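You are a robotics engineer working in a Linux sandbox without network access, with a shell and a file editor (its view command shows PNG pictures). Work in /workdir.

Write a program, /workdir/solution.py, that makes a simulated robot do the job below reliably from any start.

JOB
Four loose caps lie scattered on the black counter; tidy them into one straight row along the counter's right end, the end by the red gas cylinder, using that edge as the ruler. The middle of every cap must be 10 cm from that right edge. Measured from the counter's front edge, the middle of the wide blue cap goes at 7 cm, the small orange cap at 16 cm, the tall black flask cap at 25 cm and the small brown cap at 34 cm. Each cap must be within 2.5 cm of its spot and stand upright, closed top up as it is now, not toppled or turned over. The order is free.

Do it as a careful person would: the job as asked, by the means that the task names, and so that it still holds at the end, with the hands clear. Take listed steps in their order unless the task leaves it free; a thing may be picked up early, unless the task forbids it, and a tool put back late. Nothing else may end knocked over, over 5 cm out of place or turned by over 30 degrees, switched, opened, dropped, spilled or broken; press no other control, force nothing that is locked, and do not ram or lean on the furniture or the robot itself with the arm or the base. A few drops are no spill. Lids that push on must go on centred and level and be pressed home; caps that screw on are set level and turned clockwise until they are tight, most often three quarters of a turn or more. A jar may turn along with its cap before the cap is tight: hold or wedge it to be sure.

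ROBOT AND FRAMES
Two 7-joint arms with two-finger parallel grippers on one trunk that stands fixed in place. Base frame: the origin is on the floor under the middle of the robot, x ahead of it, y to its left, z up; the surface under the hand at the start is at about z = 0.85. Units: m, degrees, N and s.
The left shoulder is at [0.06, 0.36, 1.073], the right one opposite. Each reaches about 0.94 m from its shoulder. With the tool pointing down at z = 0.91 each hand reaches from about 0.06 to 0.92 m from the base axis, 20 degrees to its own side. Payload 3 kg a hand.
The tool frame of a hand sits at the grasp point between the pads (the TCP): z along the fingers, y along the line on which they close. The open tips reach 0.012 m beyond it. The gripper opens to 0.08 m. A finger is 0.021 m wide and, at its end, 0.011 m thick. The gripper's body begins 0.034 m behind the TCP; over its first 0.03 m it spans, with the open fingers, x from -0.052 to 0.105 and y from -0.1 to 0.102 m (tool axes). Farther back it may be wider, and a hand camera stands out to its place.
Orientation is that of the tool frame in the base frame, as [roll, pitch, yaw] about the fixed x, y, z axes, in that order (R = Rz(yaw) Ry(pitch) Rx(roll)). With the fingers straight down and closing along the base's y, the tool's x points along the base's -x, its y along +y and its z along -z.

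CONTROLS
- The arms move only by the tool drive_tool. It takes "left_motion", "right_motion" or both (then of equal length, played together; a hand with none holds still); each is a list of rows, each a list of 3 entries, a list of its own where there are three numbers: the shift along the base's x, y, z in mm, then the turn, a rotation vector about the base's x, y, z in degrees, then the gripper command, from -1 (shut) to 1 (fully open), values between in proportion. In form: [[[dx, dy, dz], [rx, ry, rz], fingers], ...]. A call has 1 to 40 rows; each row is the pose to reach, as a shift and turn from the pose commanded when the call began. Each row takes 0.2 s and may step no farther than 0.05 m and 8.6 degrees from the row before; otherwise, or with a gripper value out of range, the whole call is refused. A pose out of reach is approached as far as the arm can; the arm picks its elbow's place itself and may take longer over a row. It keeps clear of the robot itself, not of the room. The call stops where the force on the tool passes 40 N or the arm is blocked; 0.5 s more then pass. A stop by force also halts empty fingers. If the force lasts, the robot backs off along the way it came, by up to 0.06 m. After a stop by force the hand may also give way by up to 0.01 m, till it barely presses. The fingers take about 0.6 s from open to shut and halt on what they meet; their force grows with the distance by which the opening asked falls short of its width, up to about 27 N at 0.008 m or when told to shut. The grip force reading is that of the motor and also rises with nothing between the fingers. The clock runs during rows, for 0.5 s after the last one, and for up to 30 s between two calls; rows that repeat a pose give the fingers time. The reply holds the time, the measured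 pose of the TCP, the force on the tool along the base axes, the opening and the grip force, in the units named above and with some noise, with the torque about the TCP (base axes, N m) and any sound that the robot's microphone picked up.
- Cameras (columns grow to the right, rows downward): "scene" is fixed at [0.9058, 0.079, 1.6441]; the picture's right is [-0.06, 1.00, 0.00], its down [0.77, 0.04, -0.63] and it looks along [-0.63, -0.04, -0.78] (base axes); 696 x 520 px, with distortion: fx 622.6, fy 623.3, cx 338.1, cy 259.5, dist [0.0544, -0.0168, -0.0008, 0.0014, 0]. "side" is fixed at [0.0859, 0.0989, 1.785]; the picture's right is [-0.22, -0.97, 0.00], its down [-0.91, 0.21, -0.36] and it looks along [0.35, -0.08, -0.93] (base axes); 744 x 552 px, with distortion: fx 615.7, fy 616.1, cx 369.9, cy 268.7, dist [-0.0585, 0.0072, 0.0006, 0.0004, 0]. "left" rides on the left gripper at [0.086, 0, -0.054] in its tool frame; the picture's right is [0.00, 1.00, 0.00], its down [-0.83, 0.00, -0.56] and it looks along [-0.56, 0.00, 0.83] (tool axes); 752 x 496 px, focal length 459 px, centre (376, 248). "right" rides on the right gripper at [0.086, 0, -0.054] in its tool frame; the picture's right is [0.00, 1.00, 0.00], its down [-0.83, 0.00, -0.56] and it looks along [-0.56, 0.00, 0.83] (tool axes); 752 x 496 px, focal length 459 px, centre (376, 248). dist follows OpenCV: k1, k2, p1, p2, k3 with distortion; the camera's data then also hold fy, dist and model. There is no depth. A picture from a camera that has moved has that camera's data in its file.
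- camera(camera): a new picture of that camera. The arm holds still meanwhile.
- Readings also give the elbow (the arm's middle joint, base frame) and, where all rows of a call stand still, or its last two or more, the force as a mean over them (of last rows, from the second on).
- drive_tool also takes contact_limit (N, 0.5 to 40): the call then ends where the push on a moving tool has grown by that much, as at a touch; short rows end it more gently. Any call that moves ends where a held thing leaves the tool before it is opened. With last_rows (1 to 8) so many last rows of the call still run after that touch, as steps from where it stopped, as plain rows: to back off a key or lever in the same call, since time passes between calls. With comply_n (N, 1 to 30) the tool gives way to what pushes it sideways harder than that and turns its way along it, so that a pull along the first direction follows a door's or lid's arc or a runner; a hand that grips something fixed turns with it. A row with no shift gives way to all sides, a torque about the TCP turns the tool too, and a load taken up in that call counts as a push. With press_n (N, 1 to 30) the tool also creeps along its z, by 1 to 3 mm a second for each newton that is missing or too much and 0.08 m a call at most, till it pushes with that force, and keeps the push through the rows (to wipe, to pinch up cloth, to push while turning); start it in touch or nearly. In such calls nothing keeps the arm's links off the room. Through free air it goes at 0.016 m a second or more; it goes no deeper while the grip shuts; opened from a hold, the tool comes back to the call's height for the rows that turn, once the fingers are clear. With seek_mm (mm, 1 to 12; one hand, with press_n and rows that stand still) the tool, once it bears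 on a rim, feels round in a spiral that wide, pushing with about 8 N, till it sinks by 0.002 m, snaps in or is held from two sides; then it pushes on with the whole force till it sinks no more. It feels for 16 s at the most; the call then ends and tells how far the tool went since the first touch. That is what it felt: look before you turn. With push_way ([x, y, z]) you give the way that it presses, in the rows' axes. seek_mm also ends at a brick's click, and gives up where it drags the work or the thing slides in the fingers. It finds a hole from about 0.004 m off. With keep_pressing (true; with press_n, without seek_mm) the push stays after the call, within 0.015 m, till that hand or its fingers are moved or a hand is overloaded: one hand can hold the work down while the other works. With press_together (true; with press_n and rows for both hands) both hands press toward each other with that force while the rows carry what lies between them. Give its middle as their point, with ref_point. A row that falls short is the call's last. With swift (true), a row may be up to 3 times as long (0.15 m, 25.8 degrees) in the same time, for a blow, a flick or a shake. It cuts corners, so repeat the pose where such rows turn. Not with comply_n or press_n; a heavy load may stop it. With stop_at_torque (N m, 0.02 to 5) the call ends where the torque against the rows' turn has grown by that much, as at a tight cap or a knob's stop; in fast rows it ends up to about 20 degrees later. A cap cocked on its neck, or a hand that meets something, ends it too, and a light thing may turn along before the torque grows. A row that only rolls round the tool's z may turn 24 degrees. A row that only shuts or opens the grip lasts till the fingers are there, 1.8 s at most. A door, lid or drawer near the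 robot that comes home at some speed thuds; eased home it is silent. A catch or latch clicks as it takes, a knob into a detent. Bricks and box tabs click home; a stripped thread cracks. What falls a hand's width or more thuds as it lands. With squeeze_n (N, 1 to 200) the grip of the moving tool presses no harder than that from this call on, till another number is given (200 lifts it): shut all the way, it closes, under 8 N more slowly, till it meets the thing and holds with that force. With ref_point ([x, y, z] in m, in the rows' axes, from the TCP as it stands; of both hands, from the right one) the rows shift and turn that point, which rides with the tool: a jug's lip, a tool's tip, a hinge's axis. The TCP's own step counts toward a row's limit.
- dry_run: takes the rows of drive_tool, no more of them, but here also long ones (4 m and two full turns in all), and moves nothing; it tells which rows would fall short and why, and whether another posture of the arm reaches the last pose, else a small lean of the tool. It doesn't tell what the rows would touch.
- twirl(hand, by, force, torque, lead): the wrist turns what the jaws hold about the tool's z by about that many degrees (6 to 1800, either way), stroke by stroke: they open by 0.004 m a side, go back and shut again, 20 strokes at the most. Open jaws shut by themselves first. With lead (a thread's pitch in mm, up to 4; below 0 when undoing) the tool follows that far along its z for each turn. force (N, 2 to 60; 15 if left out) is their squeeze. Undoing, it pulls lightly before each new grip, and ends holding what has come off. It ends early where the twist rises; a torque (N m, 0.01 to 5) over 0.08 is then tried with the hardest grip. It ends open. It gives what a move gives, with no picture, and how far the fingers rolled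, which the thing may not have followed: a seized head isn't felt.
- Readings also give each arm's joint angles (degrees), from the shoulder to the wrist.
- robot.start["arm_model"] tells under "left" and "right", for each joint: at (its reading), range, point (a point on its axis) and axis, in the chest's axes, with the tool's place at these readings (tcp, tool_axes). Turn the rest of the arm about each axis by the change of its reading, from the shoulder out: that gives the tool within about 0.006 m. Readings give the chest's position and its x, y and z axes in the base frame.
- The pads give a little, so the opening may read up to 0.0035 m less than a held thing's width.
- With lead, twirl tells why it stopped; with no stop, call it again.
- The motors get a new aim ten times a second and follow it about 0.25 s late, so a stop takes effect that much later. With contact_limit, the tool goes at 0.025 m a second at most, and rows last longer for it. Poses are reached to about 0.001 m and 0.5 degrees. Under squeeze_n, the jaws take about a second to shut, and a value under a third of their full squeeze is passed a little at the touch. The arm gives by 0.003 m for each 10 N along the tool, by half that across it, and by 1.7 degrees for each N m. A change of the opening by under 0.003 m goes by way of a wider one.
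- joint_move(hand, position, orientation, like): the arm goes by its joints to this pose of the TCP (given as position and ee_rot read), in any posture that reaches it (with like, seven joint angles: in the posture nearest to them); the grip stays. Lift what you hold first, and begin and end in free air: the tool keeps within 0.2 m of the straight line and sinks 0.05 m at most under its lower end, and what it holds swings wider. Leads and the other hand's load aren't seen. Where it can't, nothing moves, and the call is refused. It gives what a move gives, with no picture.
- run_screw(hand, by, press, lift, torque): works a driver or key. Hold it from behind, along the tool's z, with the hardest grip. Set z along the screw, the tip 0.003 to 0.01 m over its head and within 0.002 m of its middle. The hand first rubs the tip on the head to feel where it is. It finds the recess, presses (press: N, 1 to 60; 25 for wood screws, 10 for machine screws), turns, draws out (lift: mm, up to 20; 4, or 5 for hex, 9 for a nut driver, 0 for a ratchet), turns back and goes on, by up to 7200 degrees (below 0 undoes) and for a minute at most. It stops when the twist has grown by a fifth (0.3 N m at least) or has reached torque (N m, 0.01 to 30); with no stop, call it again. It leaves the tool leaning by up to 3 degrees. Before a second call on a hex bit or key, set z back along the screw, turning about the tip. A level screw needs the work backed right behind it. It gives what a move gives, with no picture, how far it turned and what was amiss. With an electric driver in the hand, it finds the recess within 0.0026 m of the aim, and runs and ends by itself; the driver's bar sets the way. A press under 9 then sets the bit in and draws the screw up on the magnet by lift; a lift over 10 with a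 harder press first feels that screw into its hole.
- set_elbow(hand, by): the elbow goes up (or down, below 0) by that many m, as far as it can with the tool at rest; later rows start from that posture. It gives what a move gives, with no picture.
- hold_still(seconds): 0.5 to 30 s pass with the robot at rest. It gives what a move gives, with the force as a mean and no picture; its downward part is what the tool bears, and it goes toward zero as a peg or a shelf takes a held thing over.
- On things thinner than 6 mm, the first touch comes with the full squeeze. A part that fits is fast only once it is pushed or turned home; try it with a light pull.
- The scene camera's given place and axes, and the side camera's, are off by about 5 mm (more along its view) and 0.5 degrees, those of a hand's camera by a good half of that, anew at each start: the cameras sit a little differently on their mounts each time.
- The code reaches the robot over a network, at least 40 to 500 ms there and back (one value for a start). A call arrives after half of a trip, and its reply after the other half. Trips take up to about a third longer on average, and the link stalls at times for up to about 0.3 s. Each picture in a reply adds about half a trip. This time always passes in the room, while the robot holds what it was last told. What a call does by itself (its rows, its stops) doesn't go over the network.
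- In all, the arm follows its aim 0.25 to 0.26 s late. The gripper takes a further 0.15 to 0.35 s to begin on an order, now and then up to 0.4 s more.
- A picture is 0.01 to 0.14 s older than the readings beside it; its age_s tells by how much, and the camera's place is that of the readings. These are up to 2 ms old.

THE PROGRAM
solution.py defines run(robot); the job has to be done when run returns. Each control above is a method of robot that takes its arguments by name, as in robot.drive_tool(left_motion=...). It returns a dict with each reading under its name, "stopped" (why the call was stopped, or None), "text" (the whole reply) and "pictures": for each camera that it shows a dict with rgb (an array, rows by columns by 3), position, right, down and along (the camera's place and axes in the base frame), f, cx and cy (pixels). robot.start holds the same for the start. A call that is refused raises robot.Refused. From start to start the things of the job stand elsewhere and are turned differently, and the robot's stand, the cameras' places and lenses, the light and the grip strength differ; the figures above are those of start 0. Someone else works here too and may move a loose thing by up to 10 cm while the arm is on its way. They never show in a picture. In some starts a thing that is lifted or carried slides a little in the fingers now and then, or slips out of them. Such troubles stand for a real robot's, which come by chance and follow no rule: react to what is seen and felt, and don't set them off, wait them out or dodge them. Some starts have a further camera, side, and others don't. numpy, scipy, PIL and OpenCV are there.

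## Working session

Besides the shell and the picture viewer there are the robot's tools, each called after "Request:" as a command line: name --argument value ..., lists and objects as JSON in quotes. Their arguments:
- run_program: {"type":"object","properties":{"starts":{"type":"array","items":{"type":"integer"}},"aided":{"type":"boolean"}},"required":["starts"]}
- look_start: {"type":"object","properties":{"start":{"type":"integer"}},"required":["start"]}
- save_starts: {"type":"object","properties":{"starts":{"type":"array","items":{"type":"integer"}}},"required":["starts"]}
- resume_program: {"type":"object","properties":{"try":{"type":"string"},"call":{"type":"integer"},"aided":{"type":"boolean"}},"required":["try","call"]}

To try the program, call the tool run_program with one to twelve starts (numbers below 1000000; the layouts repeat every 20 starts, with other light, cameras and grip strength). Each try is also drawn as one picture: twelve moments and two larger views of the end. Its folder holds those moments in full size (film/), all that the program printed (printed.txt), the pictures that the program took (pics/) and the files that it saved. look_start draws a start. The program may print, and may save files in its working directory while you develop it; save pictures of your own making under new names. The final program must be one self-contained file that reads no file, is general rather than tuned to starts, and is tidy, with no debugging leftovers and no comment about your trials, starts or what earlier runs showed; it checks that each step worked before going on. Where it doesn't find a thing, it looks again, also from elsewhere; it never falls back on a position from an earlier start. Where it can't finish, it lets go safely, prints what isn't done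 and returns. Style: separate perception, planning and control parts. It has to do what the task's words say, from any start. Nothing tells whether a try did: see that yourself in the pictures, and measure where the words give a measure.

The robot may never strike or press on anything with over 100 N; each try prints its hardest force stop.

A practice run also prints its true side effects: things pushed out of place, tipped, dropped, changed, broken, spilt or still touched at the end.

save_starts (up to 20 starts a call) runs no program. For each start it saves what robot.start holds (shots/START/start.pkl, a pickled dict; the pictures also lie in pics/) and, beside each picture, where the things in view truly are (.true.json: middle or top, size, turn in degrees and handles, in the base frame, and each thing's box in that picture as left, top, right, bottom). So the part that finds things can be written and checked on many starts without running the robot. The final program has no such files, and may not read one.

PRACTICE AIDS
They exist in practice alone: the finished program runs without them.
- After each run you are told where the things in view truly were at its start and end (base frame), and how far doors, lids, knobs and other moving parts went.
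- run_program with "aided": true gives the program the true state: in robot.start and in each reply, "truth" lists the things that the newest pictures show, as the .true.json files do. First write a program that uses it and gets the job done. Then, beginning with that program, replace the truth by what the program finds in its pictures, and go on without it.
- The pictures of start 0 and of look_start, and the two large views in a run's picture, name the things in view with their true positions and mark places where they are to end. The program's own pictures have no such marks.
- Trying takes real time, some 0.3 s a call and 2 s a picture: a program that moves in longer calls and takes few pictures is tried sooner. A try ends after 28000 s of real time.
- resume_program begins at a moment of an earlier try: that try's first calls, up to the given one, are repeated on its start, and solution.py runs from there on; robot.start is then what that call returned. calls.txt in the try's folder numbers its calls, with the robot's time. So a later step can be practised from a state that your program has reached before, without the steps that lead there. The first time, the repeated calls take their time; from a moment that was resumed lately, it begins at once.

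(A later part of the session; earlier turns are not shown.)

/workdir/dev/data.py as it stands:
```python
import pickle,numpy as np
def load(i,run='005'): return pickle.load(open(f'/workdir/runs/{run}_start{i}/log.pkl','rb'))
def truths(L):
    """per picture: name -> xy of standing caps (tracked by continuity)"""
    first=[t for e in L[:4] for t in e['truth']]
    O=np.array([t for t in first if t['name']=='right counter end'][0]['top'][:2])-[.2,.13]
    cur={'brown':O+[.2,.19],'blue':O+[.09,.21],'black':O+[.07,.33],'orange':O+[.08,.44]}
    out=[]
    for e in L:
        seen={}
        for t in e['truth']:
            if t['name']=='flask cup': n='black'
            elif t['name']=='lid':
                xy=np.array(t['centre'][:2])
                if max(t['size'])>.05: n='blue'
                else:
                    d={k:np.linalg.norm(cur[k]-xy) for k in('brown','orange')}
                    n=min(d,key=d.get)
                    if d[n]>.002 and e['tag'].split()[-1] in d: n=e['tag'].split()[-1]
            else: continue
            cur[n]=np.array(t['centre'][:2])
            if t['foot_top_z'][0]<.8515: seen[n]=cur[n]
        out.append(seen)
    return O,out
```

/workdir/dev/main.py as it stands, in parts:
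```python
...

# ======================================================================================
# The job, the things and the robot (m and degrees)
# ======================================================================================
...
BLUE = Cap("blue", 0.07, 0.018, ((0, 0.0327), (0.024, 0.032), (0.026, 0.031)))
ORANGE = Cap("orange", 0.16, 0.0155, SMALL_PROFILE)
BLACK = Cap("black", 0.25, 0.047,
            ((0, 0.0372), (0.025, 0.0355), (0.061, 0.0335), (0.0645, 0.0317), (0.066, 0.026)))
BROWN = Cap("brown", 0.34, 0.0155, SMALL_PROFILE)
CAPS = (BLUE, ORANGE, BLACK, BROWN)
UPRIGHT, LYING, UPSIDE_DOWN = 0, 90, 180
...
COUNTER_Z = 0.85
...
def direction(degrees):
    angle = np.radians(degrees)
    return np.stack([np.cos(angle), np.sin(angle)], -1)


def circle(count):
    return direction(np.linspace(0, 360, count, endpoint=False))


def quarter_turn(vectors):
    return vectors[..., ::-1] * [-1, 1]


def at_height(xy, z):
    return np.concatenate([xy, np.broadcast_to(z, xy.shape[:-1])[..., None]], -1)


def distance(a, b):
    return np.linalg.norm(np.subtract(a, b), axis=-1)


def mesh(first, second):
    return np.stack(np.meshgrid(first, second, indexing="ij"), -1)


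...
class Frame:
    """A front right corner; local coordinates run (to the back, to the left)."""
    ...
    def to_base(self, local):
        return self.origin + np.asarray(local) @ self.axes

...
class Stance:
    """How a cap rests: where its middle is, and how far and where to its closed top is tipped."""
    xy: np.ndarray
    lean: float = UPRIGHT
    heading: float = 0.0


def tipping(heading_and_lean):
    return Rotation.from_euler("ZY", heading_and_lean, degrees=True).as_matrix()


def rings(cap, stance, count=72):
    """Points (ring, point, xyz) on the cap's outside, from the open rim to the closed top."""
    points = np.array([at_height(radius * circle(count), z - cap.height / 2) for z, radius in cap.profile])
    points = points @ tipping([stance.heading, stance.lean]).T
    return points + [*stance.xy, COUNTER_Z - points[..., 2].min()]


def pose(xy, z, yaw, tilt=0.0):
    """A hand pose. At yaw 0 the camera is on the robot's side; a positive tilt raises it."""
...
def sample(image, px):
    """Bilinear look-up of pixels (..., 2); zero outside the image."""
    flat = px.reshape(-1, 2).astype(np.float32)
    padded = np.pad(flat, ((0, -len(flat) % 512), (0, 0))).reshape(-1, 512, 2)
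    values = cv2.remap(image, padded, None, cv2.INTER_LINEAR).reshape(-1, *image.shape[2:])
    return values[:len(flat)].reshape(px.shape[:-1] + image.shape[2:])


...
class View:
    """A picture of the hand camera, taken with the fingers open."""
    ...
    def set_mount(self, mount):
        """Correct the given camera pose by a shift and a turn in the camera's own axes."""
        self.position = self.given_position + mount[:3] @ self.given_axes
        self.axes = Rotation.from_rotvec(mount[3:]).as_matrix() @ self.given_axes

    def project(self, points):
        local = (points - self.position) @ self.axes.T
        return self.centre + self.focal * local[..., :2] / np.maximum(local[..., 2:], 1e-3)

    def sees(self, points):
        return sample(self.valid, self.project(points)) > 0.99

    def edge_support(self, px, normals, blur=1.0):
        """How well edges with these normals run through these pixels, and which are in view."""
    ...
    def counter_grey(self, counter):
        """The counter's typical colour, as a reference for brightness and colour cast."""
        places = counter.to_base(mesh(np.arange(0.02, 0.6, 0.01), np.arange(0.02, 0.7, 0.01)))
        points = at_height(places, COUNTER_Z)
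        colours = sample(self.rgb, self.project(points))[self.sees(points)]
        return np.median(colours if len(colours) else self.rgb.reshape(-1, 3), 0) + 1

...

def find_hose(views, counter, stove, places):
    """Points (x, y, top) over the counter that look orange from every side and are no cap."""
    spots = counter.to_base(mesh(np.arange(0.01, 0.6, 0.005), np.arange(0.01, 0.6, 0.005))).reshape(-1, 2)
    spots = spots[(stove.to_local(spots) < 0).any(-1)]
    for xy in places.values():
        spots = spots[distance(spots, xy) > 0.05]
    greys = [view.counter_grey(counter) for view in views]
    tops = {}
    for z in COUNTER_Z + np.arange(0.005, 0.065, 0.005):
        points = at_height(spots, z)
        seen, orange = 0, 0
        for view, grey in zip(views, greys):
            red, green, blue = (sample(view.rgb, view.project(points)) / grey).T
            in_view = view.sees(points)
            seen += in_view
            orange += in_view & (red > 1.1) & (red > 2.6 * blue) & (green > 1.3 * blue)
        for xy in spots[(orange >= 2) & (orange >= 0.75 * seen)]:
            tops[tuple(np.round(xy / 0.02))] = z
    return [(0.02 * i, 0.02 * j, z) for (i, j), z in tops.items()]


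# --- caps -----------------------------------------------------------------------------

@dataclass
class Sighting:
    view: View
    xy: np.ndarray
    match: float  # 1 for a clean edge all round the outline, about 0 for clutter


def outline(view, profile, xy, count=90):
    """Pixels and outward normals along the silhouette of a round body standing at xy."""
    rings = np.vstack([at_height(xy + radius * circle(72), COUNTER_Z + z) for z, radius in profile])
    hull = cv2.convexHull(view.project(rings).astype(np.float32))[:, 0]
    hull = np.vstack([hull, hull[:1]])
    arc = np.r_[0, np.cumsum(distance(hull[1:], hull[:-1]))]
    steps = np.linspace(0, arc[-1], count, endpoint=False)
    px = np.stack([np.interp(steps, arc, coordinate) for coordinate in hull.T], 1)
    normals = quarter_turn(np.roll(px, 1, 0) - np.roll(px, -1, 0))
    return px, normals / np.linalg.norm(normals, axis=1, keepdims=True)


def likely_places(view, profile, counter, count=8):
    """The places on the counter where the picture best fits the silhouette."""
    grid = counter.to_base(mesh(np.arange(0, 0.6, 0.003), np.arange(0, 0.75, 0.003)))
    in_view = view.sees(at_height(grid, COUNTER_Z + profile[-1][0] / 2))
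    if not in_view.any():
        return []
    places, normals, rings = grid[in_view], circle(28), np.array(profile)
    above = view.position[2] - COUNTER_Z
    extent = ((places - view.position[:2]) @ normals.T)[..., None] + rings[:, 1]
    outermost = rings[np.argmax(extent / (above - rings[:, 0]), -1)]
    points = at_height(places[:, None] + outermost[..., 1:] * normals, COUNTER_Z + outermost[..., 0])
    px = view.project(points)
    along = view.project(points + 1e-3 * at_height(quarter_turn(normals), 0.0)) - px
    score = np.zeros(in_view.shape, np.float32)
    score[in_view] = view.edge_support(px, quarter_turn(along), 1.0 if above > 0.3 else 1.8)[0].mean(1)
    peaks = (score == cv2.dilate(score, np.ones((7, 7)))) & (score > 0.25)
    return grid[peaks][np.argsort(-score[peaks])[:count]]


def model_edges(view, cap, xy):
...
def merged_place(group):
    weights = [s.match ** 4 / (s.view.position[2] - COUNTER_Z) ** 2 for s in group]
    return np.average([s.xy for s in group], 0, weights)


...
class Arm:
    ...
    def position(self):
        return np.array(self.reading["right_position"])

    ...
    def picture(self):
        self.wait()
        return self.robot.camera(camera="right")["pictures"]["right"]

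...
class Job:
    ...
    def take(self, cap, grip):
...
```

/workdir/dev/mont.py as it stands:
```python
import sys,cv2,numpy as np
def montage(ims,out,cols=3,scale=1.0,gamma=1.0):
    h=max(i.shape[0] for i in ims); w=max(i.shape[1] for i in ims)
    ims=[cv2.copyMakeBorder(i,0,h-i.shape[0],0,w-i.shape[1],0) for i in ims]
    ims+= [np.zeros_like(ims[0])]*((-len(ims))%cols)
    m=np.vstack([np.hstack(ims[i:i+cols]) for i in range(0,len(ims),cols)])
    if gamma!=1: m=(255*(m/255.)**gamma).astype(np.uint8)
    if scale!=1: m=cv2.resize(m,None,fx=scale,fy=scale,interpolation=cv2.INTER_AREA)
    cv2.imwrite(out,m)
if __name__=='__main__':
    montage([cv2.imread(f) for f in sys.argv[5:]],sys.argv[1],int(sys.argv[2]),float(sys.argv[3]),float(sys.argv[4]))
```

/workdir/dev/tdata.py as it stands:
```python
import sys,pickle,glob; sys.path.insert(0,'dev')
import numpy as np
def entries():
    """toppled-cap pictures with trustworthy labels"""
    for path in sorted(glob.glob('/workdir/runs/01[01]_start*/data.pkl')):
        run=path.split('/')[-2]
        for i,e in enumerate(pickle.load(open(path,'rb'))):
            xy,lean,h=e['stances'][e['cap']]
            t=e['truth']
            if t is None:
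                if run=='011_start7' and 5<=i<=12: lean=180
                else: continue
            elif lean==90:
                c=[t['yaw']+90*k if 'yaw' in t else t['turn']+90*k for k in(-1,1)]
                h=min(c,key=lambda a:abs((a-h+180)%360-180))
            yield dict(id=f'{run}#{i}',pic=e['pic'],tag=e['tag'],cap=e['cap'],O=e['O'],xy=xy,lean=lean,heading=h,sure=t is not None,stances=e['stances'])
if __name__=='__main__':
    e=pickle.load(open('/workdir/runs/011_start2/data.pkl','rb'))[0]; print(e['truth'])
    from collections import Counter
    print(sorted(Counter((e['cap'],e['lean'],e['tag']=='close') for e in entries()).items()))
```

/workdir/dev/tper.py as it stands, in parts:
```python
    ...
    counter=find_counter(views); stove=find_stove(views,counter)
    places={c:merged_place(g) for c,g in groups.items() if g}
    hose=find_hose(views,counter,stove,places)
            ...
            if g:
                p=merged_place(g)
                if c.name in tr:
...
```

View /tmp/m1.png

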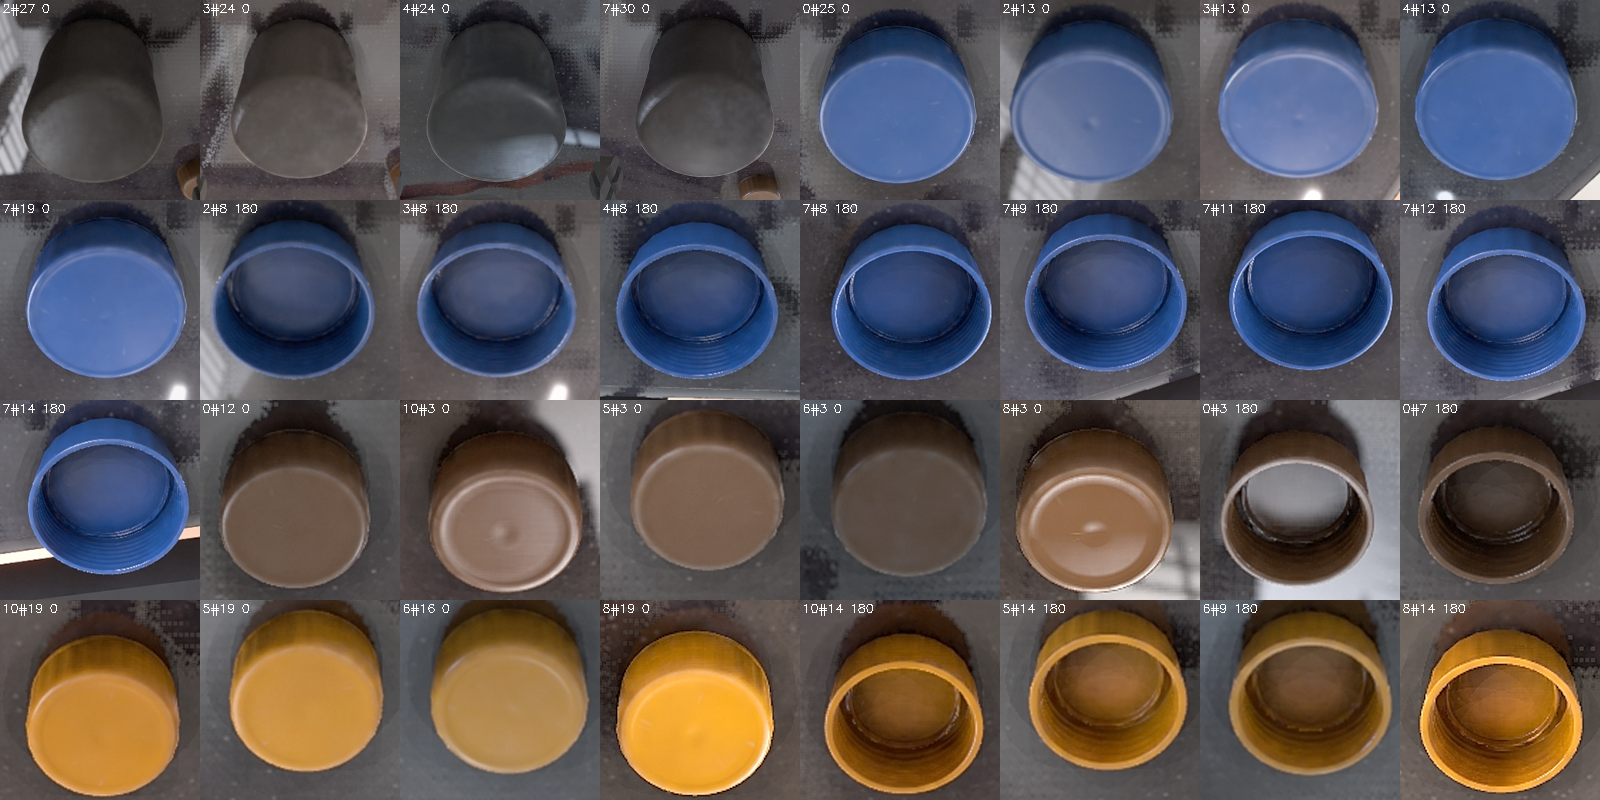

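View /tmp/m2.png

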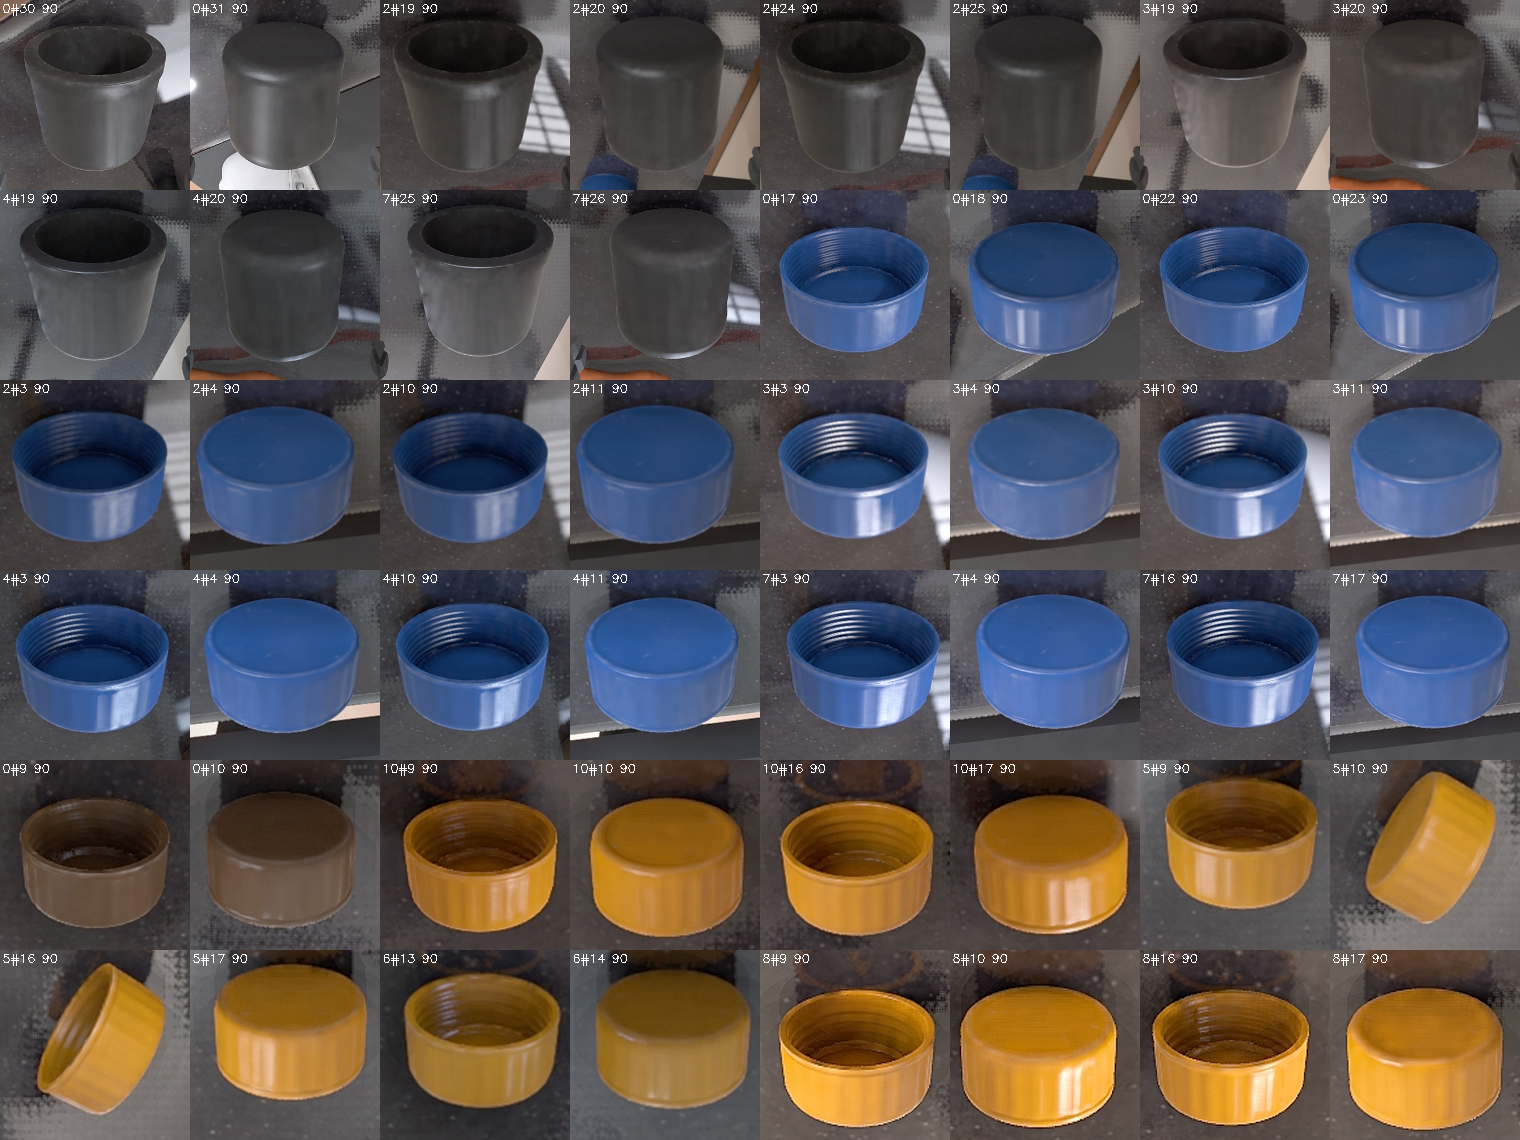

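```bash
cd /workdir && python - <<'EOF'
s=open('dev/main.py').read()
a=s.index('# --- caps ------'); b=s.index('# ======================================================================================\n# Planning')
new='''# --- caps -----------------------------------------------------------------------------

SEARCH_TILE = mesh(*[0.003 * np.arange(-7, 8)] * 2)
SEARCH_MIDDLES = mesh(np.arange(0.02, 0.62, 0.045), np.arange(0.02, 0.77, 0.045))


@dataclass
class Sighting:
    view: View
    stance: Stance
    match: float  # 1 for a clean edge all round the outline, about 0 for clutter


def contour(view, body, count=90):
    """Evenly spread points on the silhouette of a convex body, and their normals in the picture."""
    body = body.reshape(-1, 3)
    px = view.project(body)
    hull = cv2.convexHull(px.astype(np.float32), returnPoints=False)[:, 0]
    hull = np.r_[hull, hull[0]]
    arc = np.r_[0, np.cumsum(distance(px[hull[1:]], px[hull[:-1]]))]
    steps = np.linspace(0, arc[-1], count, endpoint=False)
    points = np.stack([np.interp(steps, arc, coordinate) for coordinate in body[hull].T], 1)
    px = view.project(points)
    normals = quarter_turn(np.roll(px, 1, 0) - np.roll(px, -1, 0))
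    return points, normals / (np.linalg.norm(normals, axis=1, keepdims=True) + 1e-9)


def outline(view, body, count=90):
    points, normals = contour(view, body, count)
    return view.project(points), normals


def likely_stances(view, cap, lean, counter, count=8):
    """The places and headings on the counter at which the picture best fits the cap's silhouette."""
    headings = np.arange(0, 180, 10) if lean == LYING else [0]
    blur = 1.0 if lean != LYING and view.position[2] > COUNTER_Z + 0.3 else 1.8
    grid = counter.to_base(SEARCH_MIDDLES[:, None, :, None] + SEARCH_TILE[:, None])
    in_view = view.sees(at_height(grid, COUNTER_Z + cap.height / 2))
    scores = np.zeros(in_view.shape + (len(headings),), np.float32)
    for i, j in np.argwhere(in_view.any((1, 3))):
        middle = counter.to_base(SEARCH_MIDDLES[i, j])
        shifts = at_height(grid[i, :, j, :, None] - middle, 0.0)
        for k, heading in enumerate(headings):
            points, normals = contour(view, rings(cap, Stance(middle, lean, heading), 36), 60)
            support, _ = view.edge_support(view.project(points[::2] + shifts), normals[::2], blur)
            scores[i, :, j, :, k] = support.mean(-1)
    score = (scores.max(-1) * in_view).reshape(len(grid) * len(SEARCH_TILE), -1)
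    peaks = np.flatnonzero((score == cv2.dilate(score, np.ones((7, 7)))) & (score > 0.25))
    places, turns = grid.reshape(-1, 2), np.take(headings, scores.argmax(-1)).ravel()
    return [Stance(places[peak], lean, turns[peak]) for peak in peaks[np.argsort(-score.flat[peaks])[:count]]]


def model_edges(view, cap, stance):
    """The silhouette and, where a standing cap's top meets its side sharply, the near part of that rim."""
    body = rings(cap, stance)
    px, normals = outline(view, body)
    if cap is BLACK or stance.lean == LYING:
        return px, normals
    rim, rim_normals = outline(view, body[-2:].mean(0) if stance.lean == UPRIGHT else body[0], 72)
    inner = np.einsum("ijk,jk->ij", px[None] - rim[:, None], normals).min(1) > 3
    return np.vstack([px, rim[inner]]), np.vstack([normals, rim_normals[inner]])


def slide_onto_edges(view, cap, stance, reach):
    """The stance shifted to where the model meets the strongest edges, and how well it does."""
    px, normals = model_edges(view, cap, stance)
    middle = at_height(stance.xy, COUNTER_Z + 0.7 * cap.height)
    px_per_m = (view.project(middle + 1e-3 * np.eye(3)[:2]) - view.project(middle)) * 1e3
    span = int(reach * np.linalg.norm(px_per_m, axis=1).sum()) + 4
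    probes = px[:, None] + np.arange(-4 * span, 4 * span + 1)[:, None] / 4 * normals[:, None]
    step, along = 0.5 * normals[:, None], quarter_turn(normals)[:, None]
    change = sum(sample(view.rgb, probes + slide * along + step) - sample(view.rgb, probes + slide * along - step)
                 for slide in (-1.5, 0, 1.5))
    if cap is not BLACK:  # colour edges tell a cap from its shadow better than brightness
        change -= 0.7 * change.mean(-1, keepdims=True)
    strength = np.linalg.norm(change, axis=-1) * sample(view.valid, probes)
    strength = (strength / (strength.max(1, keepdims=True) + 6)) ** 2
    shifts = mesh(*[np.linspace(-reach, reach, 33)] * 2).reshape(-1, 2)
    index = np.rint(4 * (shifts @ px_per_m @ normals.T + span)).astype(int)
    fit = strength[np.arange(len(px)), index].mean(1)
    return replace(stance, xy=stance.xy + shifts[np.argmax(fit)]), fit.max()


def fit_cap(view, cap, stance):
    """Fit the cap's model to the picture, near this stance; None if too little of it is in view."""
    for reach, turns in ((0.004, np.add.outer([0, 180], range(-9, 10, 3)).ravel()), (0.0015, range(-2, 3))):
        tries = [replace(stance, heading=stance.heading + turn) for turn in (turns if stance.lean == LYING else [0])]
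        stance, _ = max((slide_onto_edges(view, cap, turned, reach) for turned in tries), key=lambda fit: fit[1])
    support, seen = view.edge_support(*outline(view, rings(cap, stance)))
    return Sighting(view, stance, support.sum() / seen.sum()) if seen.mean() > 0.75 else None


def cap_by_colour(sighting, shape, grey):
    """The cap that has the colour found within this outline, if any."""
    view = sighting.view
    rim, _ = outline(view, rings(shape, sighting.stance), 24)
    px = rim.mean(0) + (rim - rim.mean(0)) * np.array([0.3, 0.55, 0.72, 0.87])[:, None, None]
    red, green, blue = (sample(view.rgb, px)[sample(view.valid, px) > 0.5] / grey).T
    warmth = np.log((red + 0.1) / (blue + 0.1))
    if np.median(warmth) < -0.4:
        return BLUE
    if np.percentile(warmth, 85) > 0.7 and np.percentile(green - blue, 75) > 0.7:
        return ORANGE
    if np.percentile(warmth, 85) > 0.26:
        return BROWN
    return BLACK if abs(np.median(warmth)) < 0.2 else None


def sight_caps(view, counter, maybe_fallen=()):
    """Everything in one picture that has the shape and colour of a cap, by cap."""
    grey = view.counter_grey(counter)
    sightings = {cap: [] for cap in CAPS}
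    searches = [(UPRIGHT, alike) for alike in ([BLUE], [BLACK], [ORANGE, BROWN])]
    for lean, alike in searches + [(LYING, [cap]) for cap in maybe_fallen]:
        for stance in likely_stances(view, alike[0], lean, counter):
            sighting = fit_cap(view, alike[0], stance)
            if sighting and sighting.match > 0.5:
                cap = cap_by_colour(sighting, alike[0], grey)
                if cap in alike:
                    sightings[cap].append(sighting)
    return sightings


def agreeing(sightings, expected=None):
    """The best supported group of one cap's sightings; empty if none is convincing.

    A faint sighting counts only if another view, or the expected stance, agrees with it.
    """
    best, best_evidence = [], 0.26
    for seed in sightings:
        near = sorted((s for s in sightings if s.stance.is_like(seed.stance, 0.015)), key=lambda s: s.match)
        group = list({id(s.view): s for s in near}.values())
        evidence = sum(s.match - 0.42 for s in group)
        if expected and seed.stance.is_like(expected, 0.008):
            evidence += 0.15
        if evidence > best_evidence:
            best, best_evidence = group, evidence
    return best


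def merged_stance(group):
    weights = [s.match ** 4 / (s.view.position[2] - COUNTER_Z) ** 2 for s in group]
    return replace(group[np.argmax(weights)].stance, xy=np.average([s.stance.xy for s in group], 0, weights))


def calibrate_mount(groups):
    """The camera's offset on its mount that makes the views agree about where the caps are."""
    groups = {cap: group for cap, group in groups.items() if len(group) > 1}
    marks = [(k, s.view, COUNTER_Z + 0.7 * cap.height, s.stance.xy)
             for k, (cap, group) in enumerate(groups.items()) for s in group]
    pixels = [view.project(at_height(xy, z)) for _, view, z, xy in marks]

    def residuals(x):
        mount, places = x[:6], x[6:].reshape(-1, 2)
        errors = [mount[:3] / 0.003, mount[3:] / np.radians(0.3)]
        for (k, view, z, _), px in zip(marks, pixels):
            view.set_mount(mount)
            errors.append((view.project(at_height(places[k], z)) - px) / 0.5)
        return np.concatenate(errors)

    start = np.concatenate([np.zeros(6)] + [merged_stance(group).xy for group in groups.values()])
    return least_squares(residuals, start, loss="soft_l1", x_scale=1e-3).x[:6]


'''
s=s[:a]+new+s[b:]
s=s.replace('''    heading: float = 0.0


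def tipping''','''    heading: float = 0.0

    def is_like(self, other, tolerance):
        """Whether the two look the same in outline, whichever end is the open one."""
        if self.lean == other.lean == LYING:
            same_axis = abs(direction(self.heading) @ direction(other.heading)) > 0.97
        else:
            same_axis = LYING not in (self.lean, other.lean)
        return same_axis and distance(self.xy, other.xy) < tolerance

    def turned_over(self):
        return Stance(self.xy, 180 - self.lean, self.heading + 180)


def tipping''')
s=s.replace('''def find_hose(views, counter, stove, places):''','''def find_hose(views, counter, stove, stances):''').replace('''    for xy in places.values():
        spots = spots[distance(spots, xy) > 0.05]''','''    for stance in stances:
        spots = spots[distance(spots, stance.xy) > 0.05]''')
open('dev/main.py','w').write(s)
t=open('dev/tper.py').read()
t=t.replace("places={c:merged_place(g) for c,g in groups.items() if g}","places=[merged_stance(g) for c,g in groups.items() if g]").replace("p=merged_place(g)","p=merged_stance(g).xy")
open('dev/tper.py','w').write(t)
EOF
(OMP_NUM_THREADS=1 python dev/tper.py 0 1 2 3 4 5 > /tmp/a.txt 2>&1 & OMP_NUM_THREADS=1 python dev/tper.py 6 7 8 9 10 11 > /tmp/b.txt 2>&1; wait); cat /tmp/a.txt /tmp/b.txt
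```

```text
0 counter [1. 0.] 0.0 stove [187.1 281.9] -2.0 mount [ 0.2 -1.3 -2.7 -0.8 -3.4  3. ] [4, 3, 3, 4] 20.9s
  hose 5 (array([450., 110.]), array([470., 150.]), np.float64(0.885))
  off close blue black 3.4 0.76
  off final brown 8.4 0.71
  n 32 mean 1.11 max 8.45 miss [('survey', 'black', [np.float64(0.6)]), ('survey', 'black', [np.float64(0.54)]), ('survey', 'black', [np.float64(0.6)]), ('close blue', 'orange', []), ('around black', 'black', [])]
1 counter [-1.  0.] 0.0 stove [185.3 282.5] -2.25 mount [-2.6 -1.7 -2.   1.8 -3.5  0.5] [4, 3, 3, 4] 19.4s
  hose 0 
  n 31 mean 0.79 max 2.33 miss [('survey', 'black', [np.float64(0.58)]), ('around black', 'black', []), ('after black', 'brown', [np.float64(0.68)])]
2 counter [1. 0.] 0.0 stove [187.5 279.6] -1.5 mount [ 3.5  0.3  3.2 -0.   2.4  1.3] [4, 3, 4, 4] 22.8s
  hose 0 
  off around orange orange 3.4 0.84
  n 31 mean 1.22 max 3.39 miss [('survey', 'black', [np.float64(0.59)]), ('around black', 'black', []), ('after black', 'brown', [np.float64(0.58)]), ('held orange', 'black', []), ('after orange', 'brown', []), ('final', 'black', [np.float64(0.68)])]
3 counter [1. 0.] 0.0 stove [185.4 279.9] -1.75 mount [-0.2  1.  -1.6 -0.9 -0.3 -0.9] [4, 3, 4, 4] 23.9s
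  hose 0 
  off close blue black 4.2 0.73
  n 30 mean 1.28 max 4.21 miss [('survey', 'black', [np.float64(0.61)]), ('survey', 'black', [np.float64(0.66)]), ('survey', 'black', [np.float64(0.66)]), ('survey', 'black', [np.float64(0.66)]), ('around blue', 'blue', []), ('around black', 'black', []), ('held orange', 'black', []), ('after orange', 'brown', [])]
4 counter [-1.  0.] 0.0 stove [188.2 280.3] -1.5 mount [ 0.8  1.  -0.  -0.3 -1.4  4.4] [4, 4, 4, 3] 22.3s
  hose 0 
  off survey black 4.7 0.73
  off after black brown 3.0 0.84
  n 30 mean 1.63 max 4.69 miss [('survey', 'black', [np.float64(0.65)]), ('around brown', 'brown', []), ('around black', 'black', []), ('around orange', 'orange', [np.float64(0.63)])]
5 counter [-1.  0.] 0.0 stove [185.3 280.5] -2.0 mount [-1.7  3.9 -0.9 -4.   0.7  1.4] [4, 3, 4, 4] 18.9s
  hose 0 
  off close blue black 3.7 0.77
  n 34 mean 1.22 max 3.75 miss [('survey', 'black', [np.float64(0.57)]), ('close blue', 'orange', []), ('around black', 'black', []), ('held orange', 'black', []), ('after orange', 'brown', [])]
6 counter [1. 0.] 0.0 stove [187.6 279.1] -1.0 mount [-1.   1.4  2.2  1.6  2.5  4.5] [4, 3, 4, 4] 20.1s
  hose 0 
  off survey black 4.3 0.78
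  n 32 mean 0.69 max 4.30 miss [('survey', 'brown', [np.float64(0.65)]), ('close blue', 'black', [np.float64(0.6)]), ('around black', 'black', []), ('held orange', 'black', []), ('after orange', 'brown', [])]
7 counter [1. 0.] 0.0 stove [187.1 282.2] -2.0 mount [-2.7  0.7 -0.5  1.9  3.1  0.6] [4, 3, 3, 4] 18.9s
  hose 0 
  off close blue black 3.6 0.78
  n 31 mean 1.20 max 3.65 miss [('survey', 'black', [np.float64(0.61)]), ('around black', 'black', []), ('around orange', 'orange', [np.float64(0.63)]), ('held orange', 'black', []), ('after orange', 'brown', [])]
8 counter [1. 0.] 0.0 stove [186.9 279.9] -1.75 mount [ 0.6 -1.3  3.1 -8.5  2.5 -0.8] [4, 3, 3, 4] 22.3s
  hose 0 
  n 29 mean 0.86 max 2.37 miss [('survey', 'black', []), ('survey', 'black', [np.float64(0.62)]), ('close blue', 'black', []), ('around black', 'black', []), ('around orange', 'orange', []), ('after orange', 'brown', [])]
9 counter [1. 0.] 0.0 stove [188.5 279.3] -1.25 mount [ 0.   1.3  3.  -2.4 -2.3  2.6] [4, 4, 4, 4] 23.0s
  hose 0 
  off after orange black 2.6 0.75
  n 31 mean 1.50 max 2.64 miss [('survey', 'black', [np.float64(0.65)]), ('survey', 'black', [np.float64(0.61)]), ('around brown', 'brown', []), ('around black', 'black', []), ('around orange', 'orange', []), ('after orange', 'brown', [])]
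10 counter [1. 2.] 0.0 stove [186.5 280.3] -1.25 mount [ 0.5 -2.5 -0.2 -2.1  7.1  9.1] [4, 4, 4, 3] 22.4s
  hose 0 
  off around orange orange 2.5 0.73
  n 29 mean 1.03 max 2.54 miss [('survey', 'black', [np.float64(0.64), np.float64(0.53)]), ('survey', 'black', [np.float64(0.64)]), ('survey', 'black', [np.float64(0.65)]), ('around brown', 'brown', []), ('close blue', 'black', [np.float64(0.65)]), ('around black', 'black', []), ('held orange', 'black', []), ('after orange', 'brown', [])]
11 counter [1. 2.] 0.0 stove [188.5 280.2] -1.25 mount [ 1.   1.8  0.2 -3.6 -2.7  0.7] [4, 4, 4, 3] 19.3s
  hose 0 
  off close blue black 3.0 0.75
  n 30 mean 1.15 max 2.98 miss [('survey', 'black', [np.float64(0.64)]), ('survey', 'black', [np.float64(0.64)]), ('survey', 'black', [np.float64(0.64), np.float64(0.55)]), ('around black', 'black', []), ('final', 'black', [np.float64(0.66)]), ('final', 'brown', [np.float64(0.67)])]
```

```bash
cd /workdir && cat > dev/tfall.py <<'EOF'
import sys,time,pickle; sys.path.insert(0,'dev')
from main import *
import tdata
np.set_printoptions(precision=2,suppress=True,linewidth=200)
k=int(sys.argv[1]); out=[]
for n,e in enumerate(tdata.entries()):
    if n%2!=k: continue
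    cap={c.name:c for c in CAPS}[e['cap']]; v=View(e['pic'],np.zeros(6)); t=time.time()
    s=sight_caps(v,Frame(e['O'],0.),[cap])[cap]
    out.append((e['id'],[(x.stance.xy,x.stance.lean,x.stance.heading,x.match) for x in s],time.time()-t))
pickle.dump(out,open(f'/tmp/fall{k}.pkl','wb'))
EOF
(OMP_NUM_THREADS=1 python dev/tfall.py 0 & OMP_NUM_THREADS=1 python dev/tfall.py 1; wait)
cat > dev/tfall2.py <<'EOF'
import sys,time,pickle; sys.path.insert(0,'dev')
from main import *
import tdata
from collections import defaultdict
R={r[0]:r for k in(0,1) for r in pickle.load(open(f'/tmp/fall{k}.pkl','rb'))}
if __name__=='__main__':
  print('time',np.mean([r[2] for r in R.values()]))
  G=defaultdict(list)
  for e in tdata.entries():
    true=Stance(e['xy'],e['lean'],e['heading']); S=[(Stance(*x[:3]),x[3]) for x in R[e['id']][1]]
    good=[(m,s) for s,m in S if s.is_like(true,.012 if e['sure'] else .05)]; bad=[(m,s) for s,m in S if not s.is_like(true,.012 if e['sure'] else .05)]
    g=max(good,key=lambda x:x[0],default=(0,None)); b=max(bad,key=lambda x:x[0],default=(0,None))
    err=distance(g[1].xy,true.xy)*1e3 if g[1] and e['sure'] else np.nan; he=(g[1].heading-true.heading+90)%180-90 if g[1] and true.lean==90 else 0
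    G[e['cap'],e['lean'],e['tag']=='close'].append((g[0],b[0],err,abs(he)))
    if g[0]<.68 or b[0]>g[0]-.05: print(e['id'],e['cap'],e['lean'],e['tag'],'good %.2f bad %.2f'%(g[0],b[0]),b[1] and (b[1].lean,((b[1].xy-true.xy)*1e3).round()))
  for k,v in sorted(G.items()):
    v=np.array(v); print(k,len(v),'match min %.2f med %.2f | bad max %.2f | err med %.1f max %.1f | head max %.0f'%(v[:,0].min(),np.median(v[:,0]),v[:,1].max(),np.nanmedian(v[:,2]),np.nanmax(v[:,2]),v[:,3].max()))
EOF
python dev/tfall2.py
```

```text
Still running in the background as job /tmp/bash_jobs.1000/f915293d28b7 (pid 3310).
```

```bash
cat /tmp/bash_jobs.1000/f915293d28b7/stdout /tmp/bash_jobs.1000/f915293d28b7/stderr
```

```text
time 7.492413771261862
010_start0#2 brown 180 view2 good 0.72 bad 0.70 (90, array([0., 2.]))
010_start0#4 brown 180 view0 good 0.87 bad 0.86 (90, array([-1.,  2.]))
010_start0#11 brown 0 view0 good 0.88 bad 0.86 (90, array([1., 1.]))
010_start0#13 brown 0 view0 good 0.82 bad 0.77 (90, array([-6.,  2.]))
010_start0#27 black 90 view0 good 0.65 bad 0.65 (90, array([391.,  -7.]))
010_start0#29 black 90 view2 good 0.66 bad 0.00 None
010_start0#30 black 90 close good 0.00 bad 0.00 None
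010_start0#31 black 90 close good 0.55 bad 0.00 None
011_start2#7 blue 180 view2 good 0.86 bad 0.84 (90, array([10.,  6.]))
011_start2#16 black 90 view0 good 0.61 bad 0.58 (90, array([106., 242.]))
011_start2#17 black 90 view1 good 0.00 bad 0.60 (90, array([172., 284.]))
011_start2#21 black 90 view0 good 0.61 bad 0.67 (90, array([188., 240.]))
011_start2#22 black 90 view1 good 0.00 bad 0.56 (90, array([115., 269.]))
011_start2#26 black 0 view0 good 0.52 bad 0.67 (90, array([146., 230.]))
011_start2#27 black 0 close good 0.60 bad 0.00 None
011_start3#10 blue 90 close good 0.67 bad 0.53 (0, array([21., -1.]))
011_start3#15 black 0 view0 good 0.71 bad 0.66 (90, array([181., 225.]))
011_start3#16 black 90 view0 good 0.00 bad 0.66 (90, array([ 55., 224.]))
011_start3#17 black 90 view1 good 0.00 bad 0.59 (90, array([ 11., 397.]))
011_start3#18 black 90 view2 good 0.00 bad 0.71 (90, array([-3., 10.]))
011_start3#19 black 90 close good 0.58 bad 0.00 None
011_start3#20 black 90 close good 0.00 bad 0.00 None
011_start3#21 black 0 view0 good 0.68 bad 0.65 (90, array([142., 233.]))
011_start3#22 black 0 view1 good 0.00 bad 0.56 (90, array([ 19., 410.]))
011_start4#16 black 90 view0 good 0.57 bad 0.00 None
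011_start4#17 black 90 view1 good 0.00 bad 0.59 (90, array([ 22., 403.]))
011_start4#18 black 90 view2 good 0.00 bad 0.59 (90, array([-5.,  5.]))
011_start4#20 black 90 close good 0.00 bad 0.00 None
011_start4#21 black 0 view0 good 0.00 bad 0.00 None
011_start4#22 black 0 view1 good 0.00 bad 0.64 (90, array([ 30., 417.]))
011_start6#4 brown 0 view0 good 0.78 bad 0.78 (90, array([-8.,  4.]))
011_start6#7 orange 180 view1 good 0.00 bad 0.00 None
011_start7#22 black 90 view0 good 0.00 bad 0.68 (90, array([120., 228.]))
011_start7#23 black 90 view1 good 0.00 bad 0.65 (90, array([ 15., 404.]))
011_start7#25 black 90 close good 0.56 bad 0.00 None
011_start7#26 black 90 close good 0.00 bad 0.00 None
011_start7#28 black 0 view1 good 0.00 bad 0.56 (90, array([ 19., 408.]))
011_start8#4 brown 0 view0 good 0.87 bad 0.84 (90, array([-3.,  4.]))
011_start8#7 orange 90 view1 good 0.00 bad 0.00 None
011_start8#13 orange 180 view2 good 0.96 bad 0.91 (90, array([-5., -3.]))
('black', 0, False) 14 match min 0.00 med 0.71 | bad max 0.67 | err med 2.6 max 5.8 | head max 0
('black', 0, True) 4 match min 0.60 med 0.75 | bad max 0.00 | err med 3.3 max 5.0 | head max 0
('black', 90, False) 18 match min 0.00 med 0.28 | bad max 0.71 | err med 4.0 max 7.7 | head max 8
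('black', 90, True) 12 match min 0.00 med 0.57 | bad max 0.00 | err med 3.5 max 8.3 | head max 6
('blue', 0, False) 10 match min 0.93 med 0.95 | bad max 0.50 | err med 2.4 max 4.1 | head max 0
('blue', 0, True) 5 match min 0.76 med 0.84 | bad max 0.00 | err med 2.1 max 3.5 | head max 0
('blue', 90, False) 22 match min 0.89 med 0.93 | bad max 0.62 | err med 2.4 max 5.5 | head max 2
('blue', 90, True) 20 match min 0.67 med 0.88 | bad max 0.53 | err med 2.2 max 5.0 | head max 5
('blue', 180, False) 14 match min 0.84 med 0.92 | bad max 0.84 | err med 1.7 max 4.9 | head max 0
('blue', 180, True) 8 match min 0.88 med 0.90 | bad max 0.59 | err med 2.7 max 3.6 | head max 0
('brown', 0, False) 18 match min 0.72 med 0.85 | bad max 0.86 | err med 3.8 max 6.2 | head max 0
('brown', 0, True) 5 match min 0.78 med 0.80 | bad max 0.65 | err med 3.2 max 4.0 | head max 0
('brown', 90, False) 1 match min 0.79 med 0.79 | bad max 0.60 | err med 1.8 max 1.8 | head max 1
('brown', 90, True) 2 match min 0.83 med 0.88 | bad max 0.63 | err med 2.8 max 3.2 | head max 0
('brown', 180, False) 6 match min 0.72 med 0.82 | bad max 0.86 | err med 3.5 max 5.3 | head max 0
('brown', 180, True) 2 match min 0.76 med 0.80 | bad max 0.65 | err med 3.4 max 3.5 | head max 0
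('orange', 0, False) 8 match min 0.96 med 0.97 | bad max 0.88 | err med 4.3 max 5.2 | head max 0
('orange', 0, True) 4 match min 0.89 med 0.94 | bad max 0.71 | err med 4.1 max 4.8 | head max 0
('orange', 90, False) 15 match min 0.00 med 0.94 | bad max 0.73 | err med 4.1 max 7.1 | head max 1
('orange', 90, True) 14 match min 0.83 med 0.93 | bad max 0.74 | err med 3.7 max 5.0 | head max 7
('orange', 180, False) 12 match min 0.00 med 0.95 | bad max 0.91 | err med 3.6 max 8.6 | head max 0
('orange', 180, True) 4 match min 0.90 med 0.92 | bad max 0.73 | err med 3.3 max 5.0 | head max 0
```

```bash
cd /workdir && cat > /tmp/c2.py <<'EOF'
import sys; sys.path.insert(0,'dev')
from main import *
from mont import montage
import tdata, tfall2
def crop(e,size=400):
    cap={c.name:c for c in CAPS}[e['cap']]
    v=View(e['pic'],np.zeros(6)); st=Stance(e['xy'],e['lean'],e['heading']); s=fit_cap(v,cap,st); px=v.project(rings(cap,st).reshape(-1,3))
    c=(px.max(0)+px.min(0))/2; r=np.ptp(px,axis=0).max()*.62
    M=np.array([[size/2/r,0,size/2-c[0]*size/2/r],[0,size/2/r,size/2-c[1]*size/2/r]])
    im=cv2.warpAffine(e['pic']['rgb'][...,::-1].copy(),M,(size,size),flags=cv2.INTER_CUBIC); im=(255*(im/255.)**.6).astype(np.uint8)
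    if s:
      p,n=outline(v,rings(cap,s.stance)); sup,_=v.edge_support(p,n)
      for q,u in zip(p@M[:,:2].T+M[:,2],sup): cv2.circle(im,tuple(np.round(q).astype(int)),1,(0,255,0) if u>.5 else (0,0,255),-1)
      cv2.putText(im,f"{e['id'][9:]} {e['lean']} {s.match:.2f} {(s.stance.heading-st.heading)%360:.0f}",(2,12),0,.4,(255,255,255),1)
    return im
E=[e for e in tdata.entries() if e['cap']=='black' and e['tag']=='close']
montage([crop(e) for e in E[:12]],'/tmp/m1.png',4,1,1)
for e in E: print(e['id'],e['xy']-e['O'],e['heading'])
import pickle
for e in pickle.load(open('runs/011_start3/data.pkl','rb'))[15:]: print(e['truth'])
EOF
python /tmp/c2.py
```

```text
010_start0#30 [0.06  0.316] -31.0
010_start0#31 [0.06  0.316] -31.0
011_start2#19 [0.258 0.071] 10.0
011_start2#20 [0.258 0.071] 10.0
011_start2#24 [0.262 0.071] 10.0
011_start2#25 [0.262 0.071] 10.0
011_start2#27 [0.28 0.08] 171.32474342870444
011_start3#19 [0.308 0.091] -170.0
011_start3#20 [0.308 0.091] -170.0
011_start3#24 [0.3   0.079] 88.97516412644038
011_start4#19 [0.307 0.092] -170.0
011_start4#20 [0.307 0.092] -170.0
011_start4#24 [0.3  0.08] 33.31465433295732
011_start7#25 [0.306 0.09 ] -170.0
011_start7#26 [0.306 0.09 ] -170.0
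011_start7#30 [0.297 0.081] 88.97516412644038
{'name': 'flask cup', 'centre': [0.481, -0.11, 0.883], 'size': [0.074, 0.072, 0.066], 'yaw': -90.0, 'tilt': 0, 'foot_top_z': [0.85, 0.916]}
{'name': 'flask cup', 'centre': [0.608, -0.109, 0.886], 'size': [0.074, 0.072, 0.066], 'yaw': -80.0, 'tilt': 90, 'foot_top_z': [0.85, 0.922]}
{'name': 'flask cup', 'centre': [0.608, -0.109, 0.886], 'size': [0.074, 0.072, 0.066], 'yaw': -80.0, 'tilt': 90, 'foot_top_z': [0.85, 0.922]}
{'name': 'flask cup', 'centre': [0.608, -0.109, 0.886], 'size': [0.074, 0.072, 0.066], 'yaw': -80.0, 'tilt': 90, 'foot_top_z': [0.85, 0.922]}
{'name': 'flask cup', 'centre': [0.608, -0.109, 0.886], 'size': [0.074, 0.072, 0.066], 'yaw': -80.0, 'tilt': 90, 'foot_top_z': [0.85, 0.922]}
{'name': 'flask cup', 'centre': [0.608, -0.109, 0.886], 'size': [0.074, 0.072, 0.066], 'yaw': -80.0, 'tilt': 90, 'foot_top_z': [0.85, 0.922]}
{'name': 'flask cup', 'centre': [0.6, -0.121, 0.883], 'size': [0.074, 0.072, 0.066], 'yaw': -70.0, 'tilt': 0, 'foot_top_z': [0.85, 0.916]}
{'name': 'flask cup', 'centre': [0.6, -0.121, 0.883], 'size': [0.074, 0.072, 0.066], 'yaw': -70.0, 'tilt': 0, 'foot_top_z': [0.85, 0.916]}
{'name': 'flask cup', 'centre': [0.6, -0.121, 0.883], 'size': [0.074, 0.072, 0.066], 'yaw': -70.0, 'tilt': 0, 'foot_top_z': [0.85, 0.916]}
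{'name': 'flask cup', 'centre': [0.6, -0.121, 0.883], 'size': [0.074, 0.072, 0.066], 'yaw': -70.0, 'tilt': 0, 'foot_top_z': [0.85, 0.916]}
```

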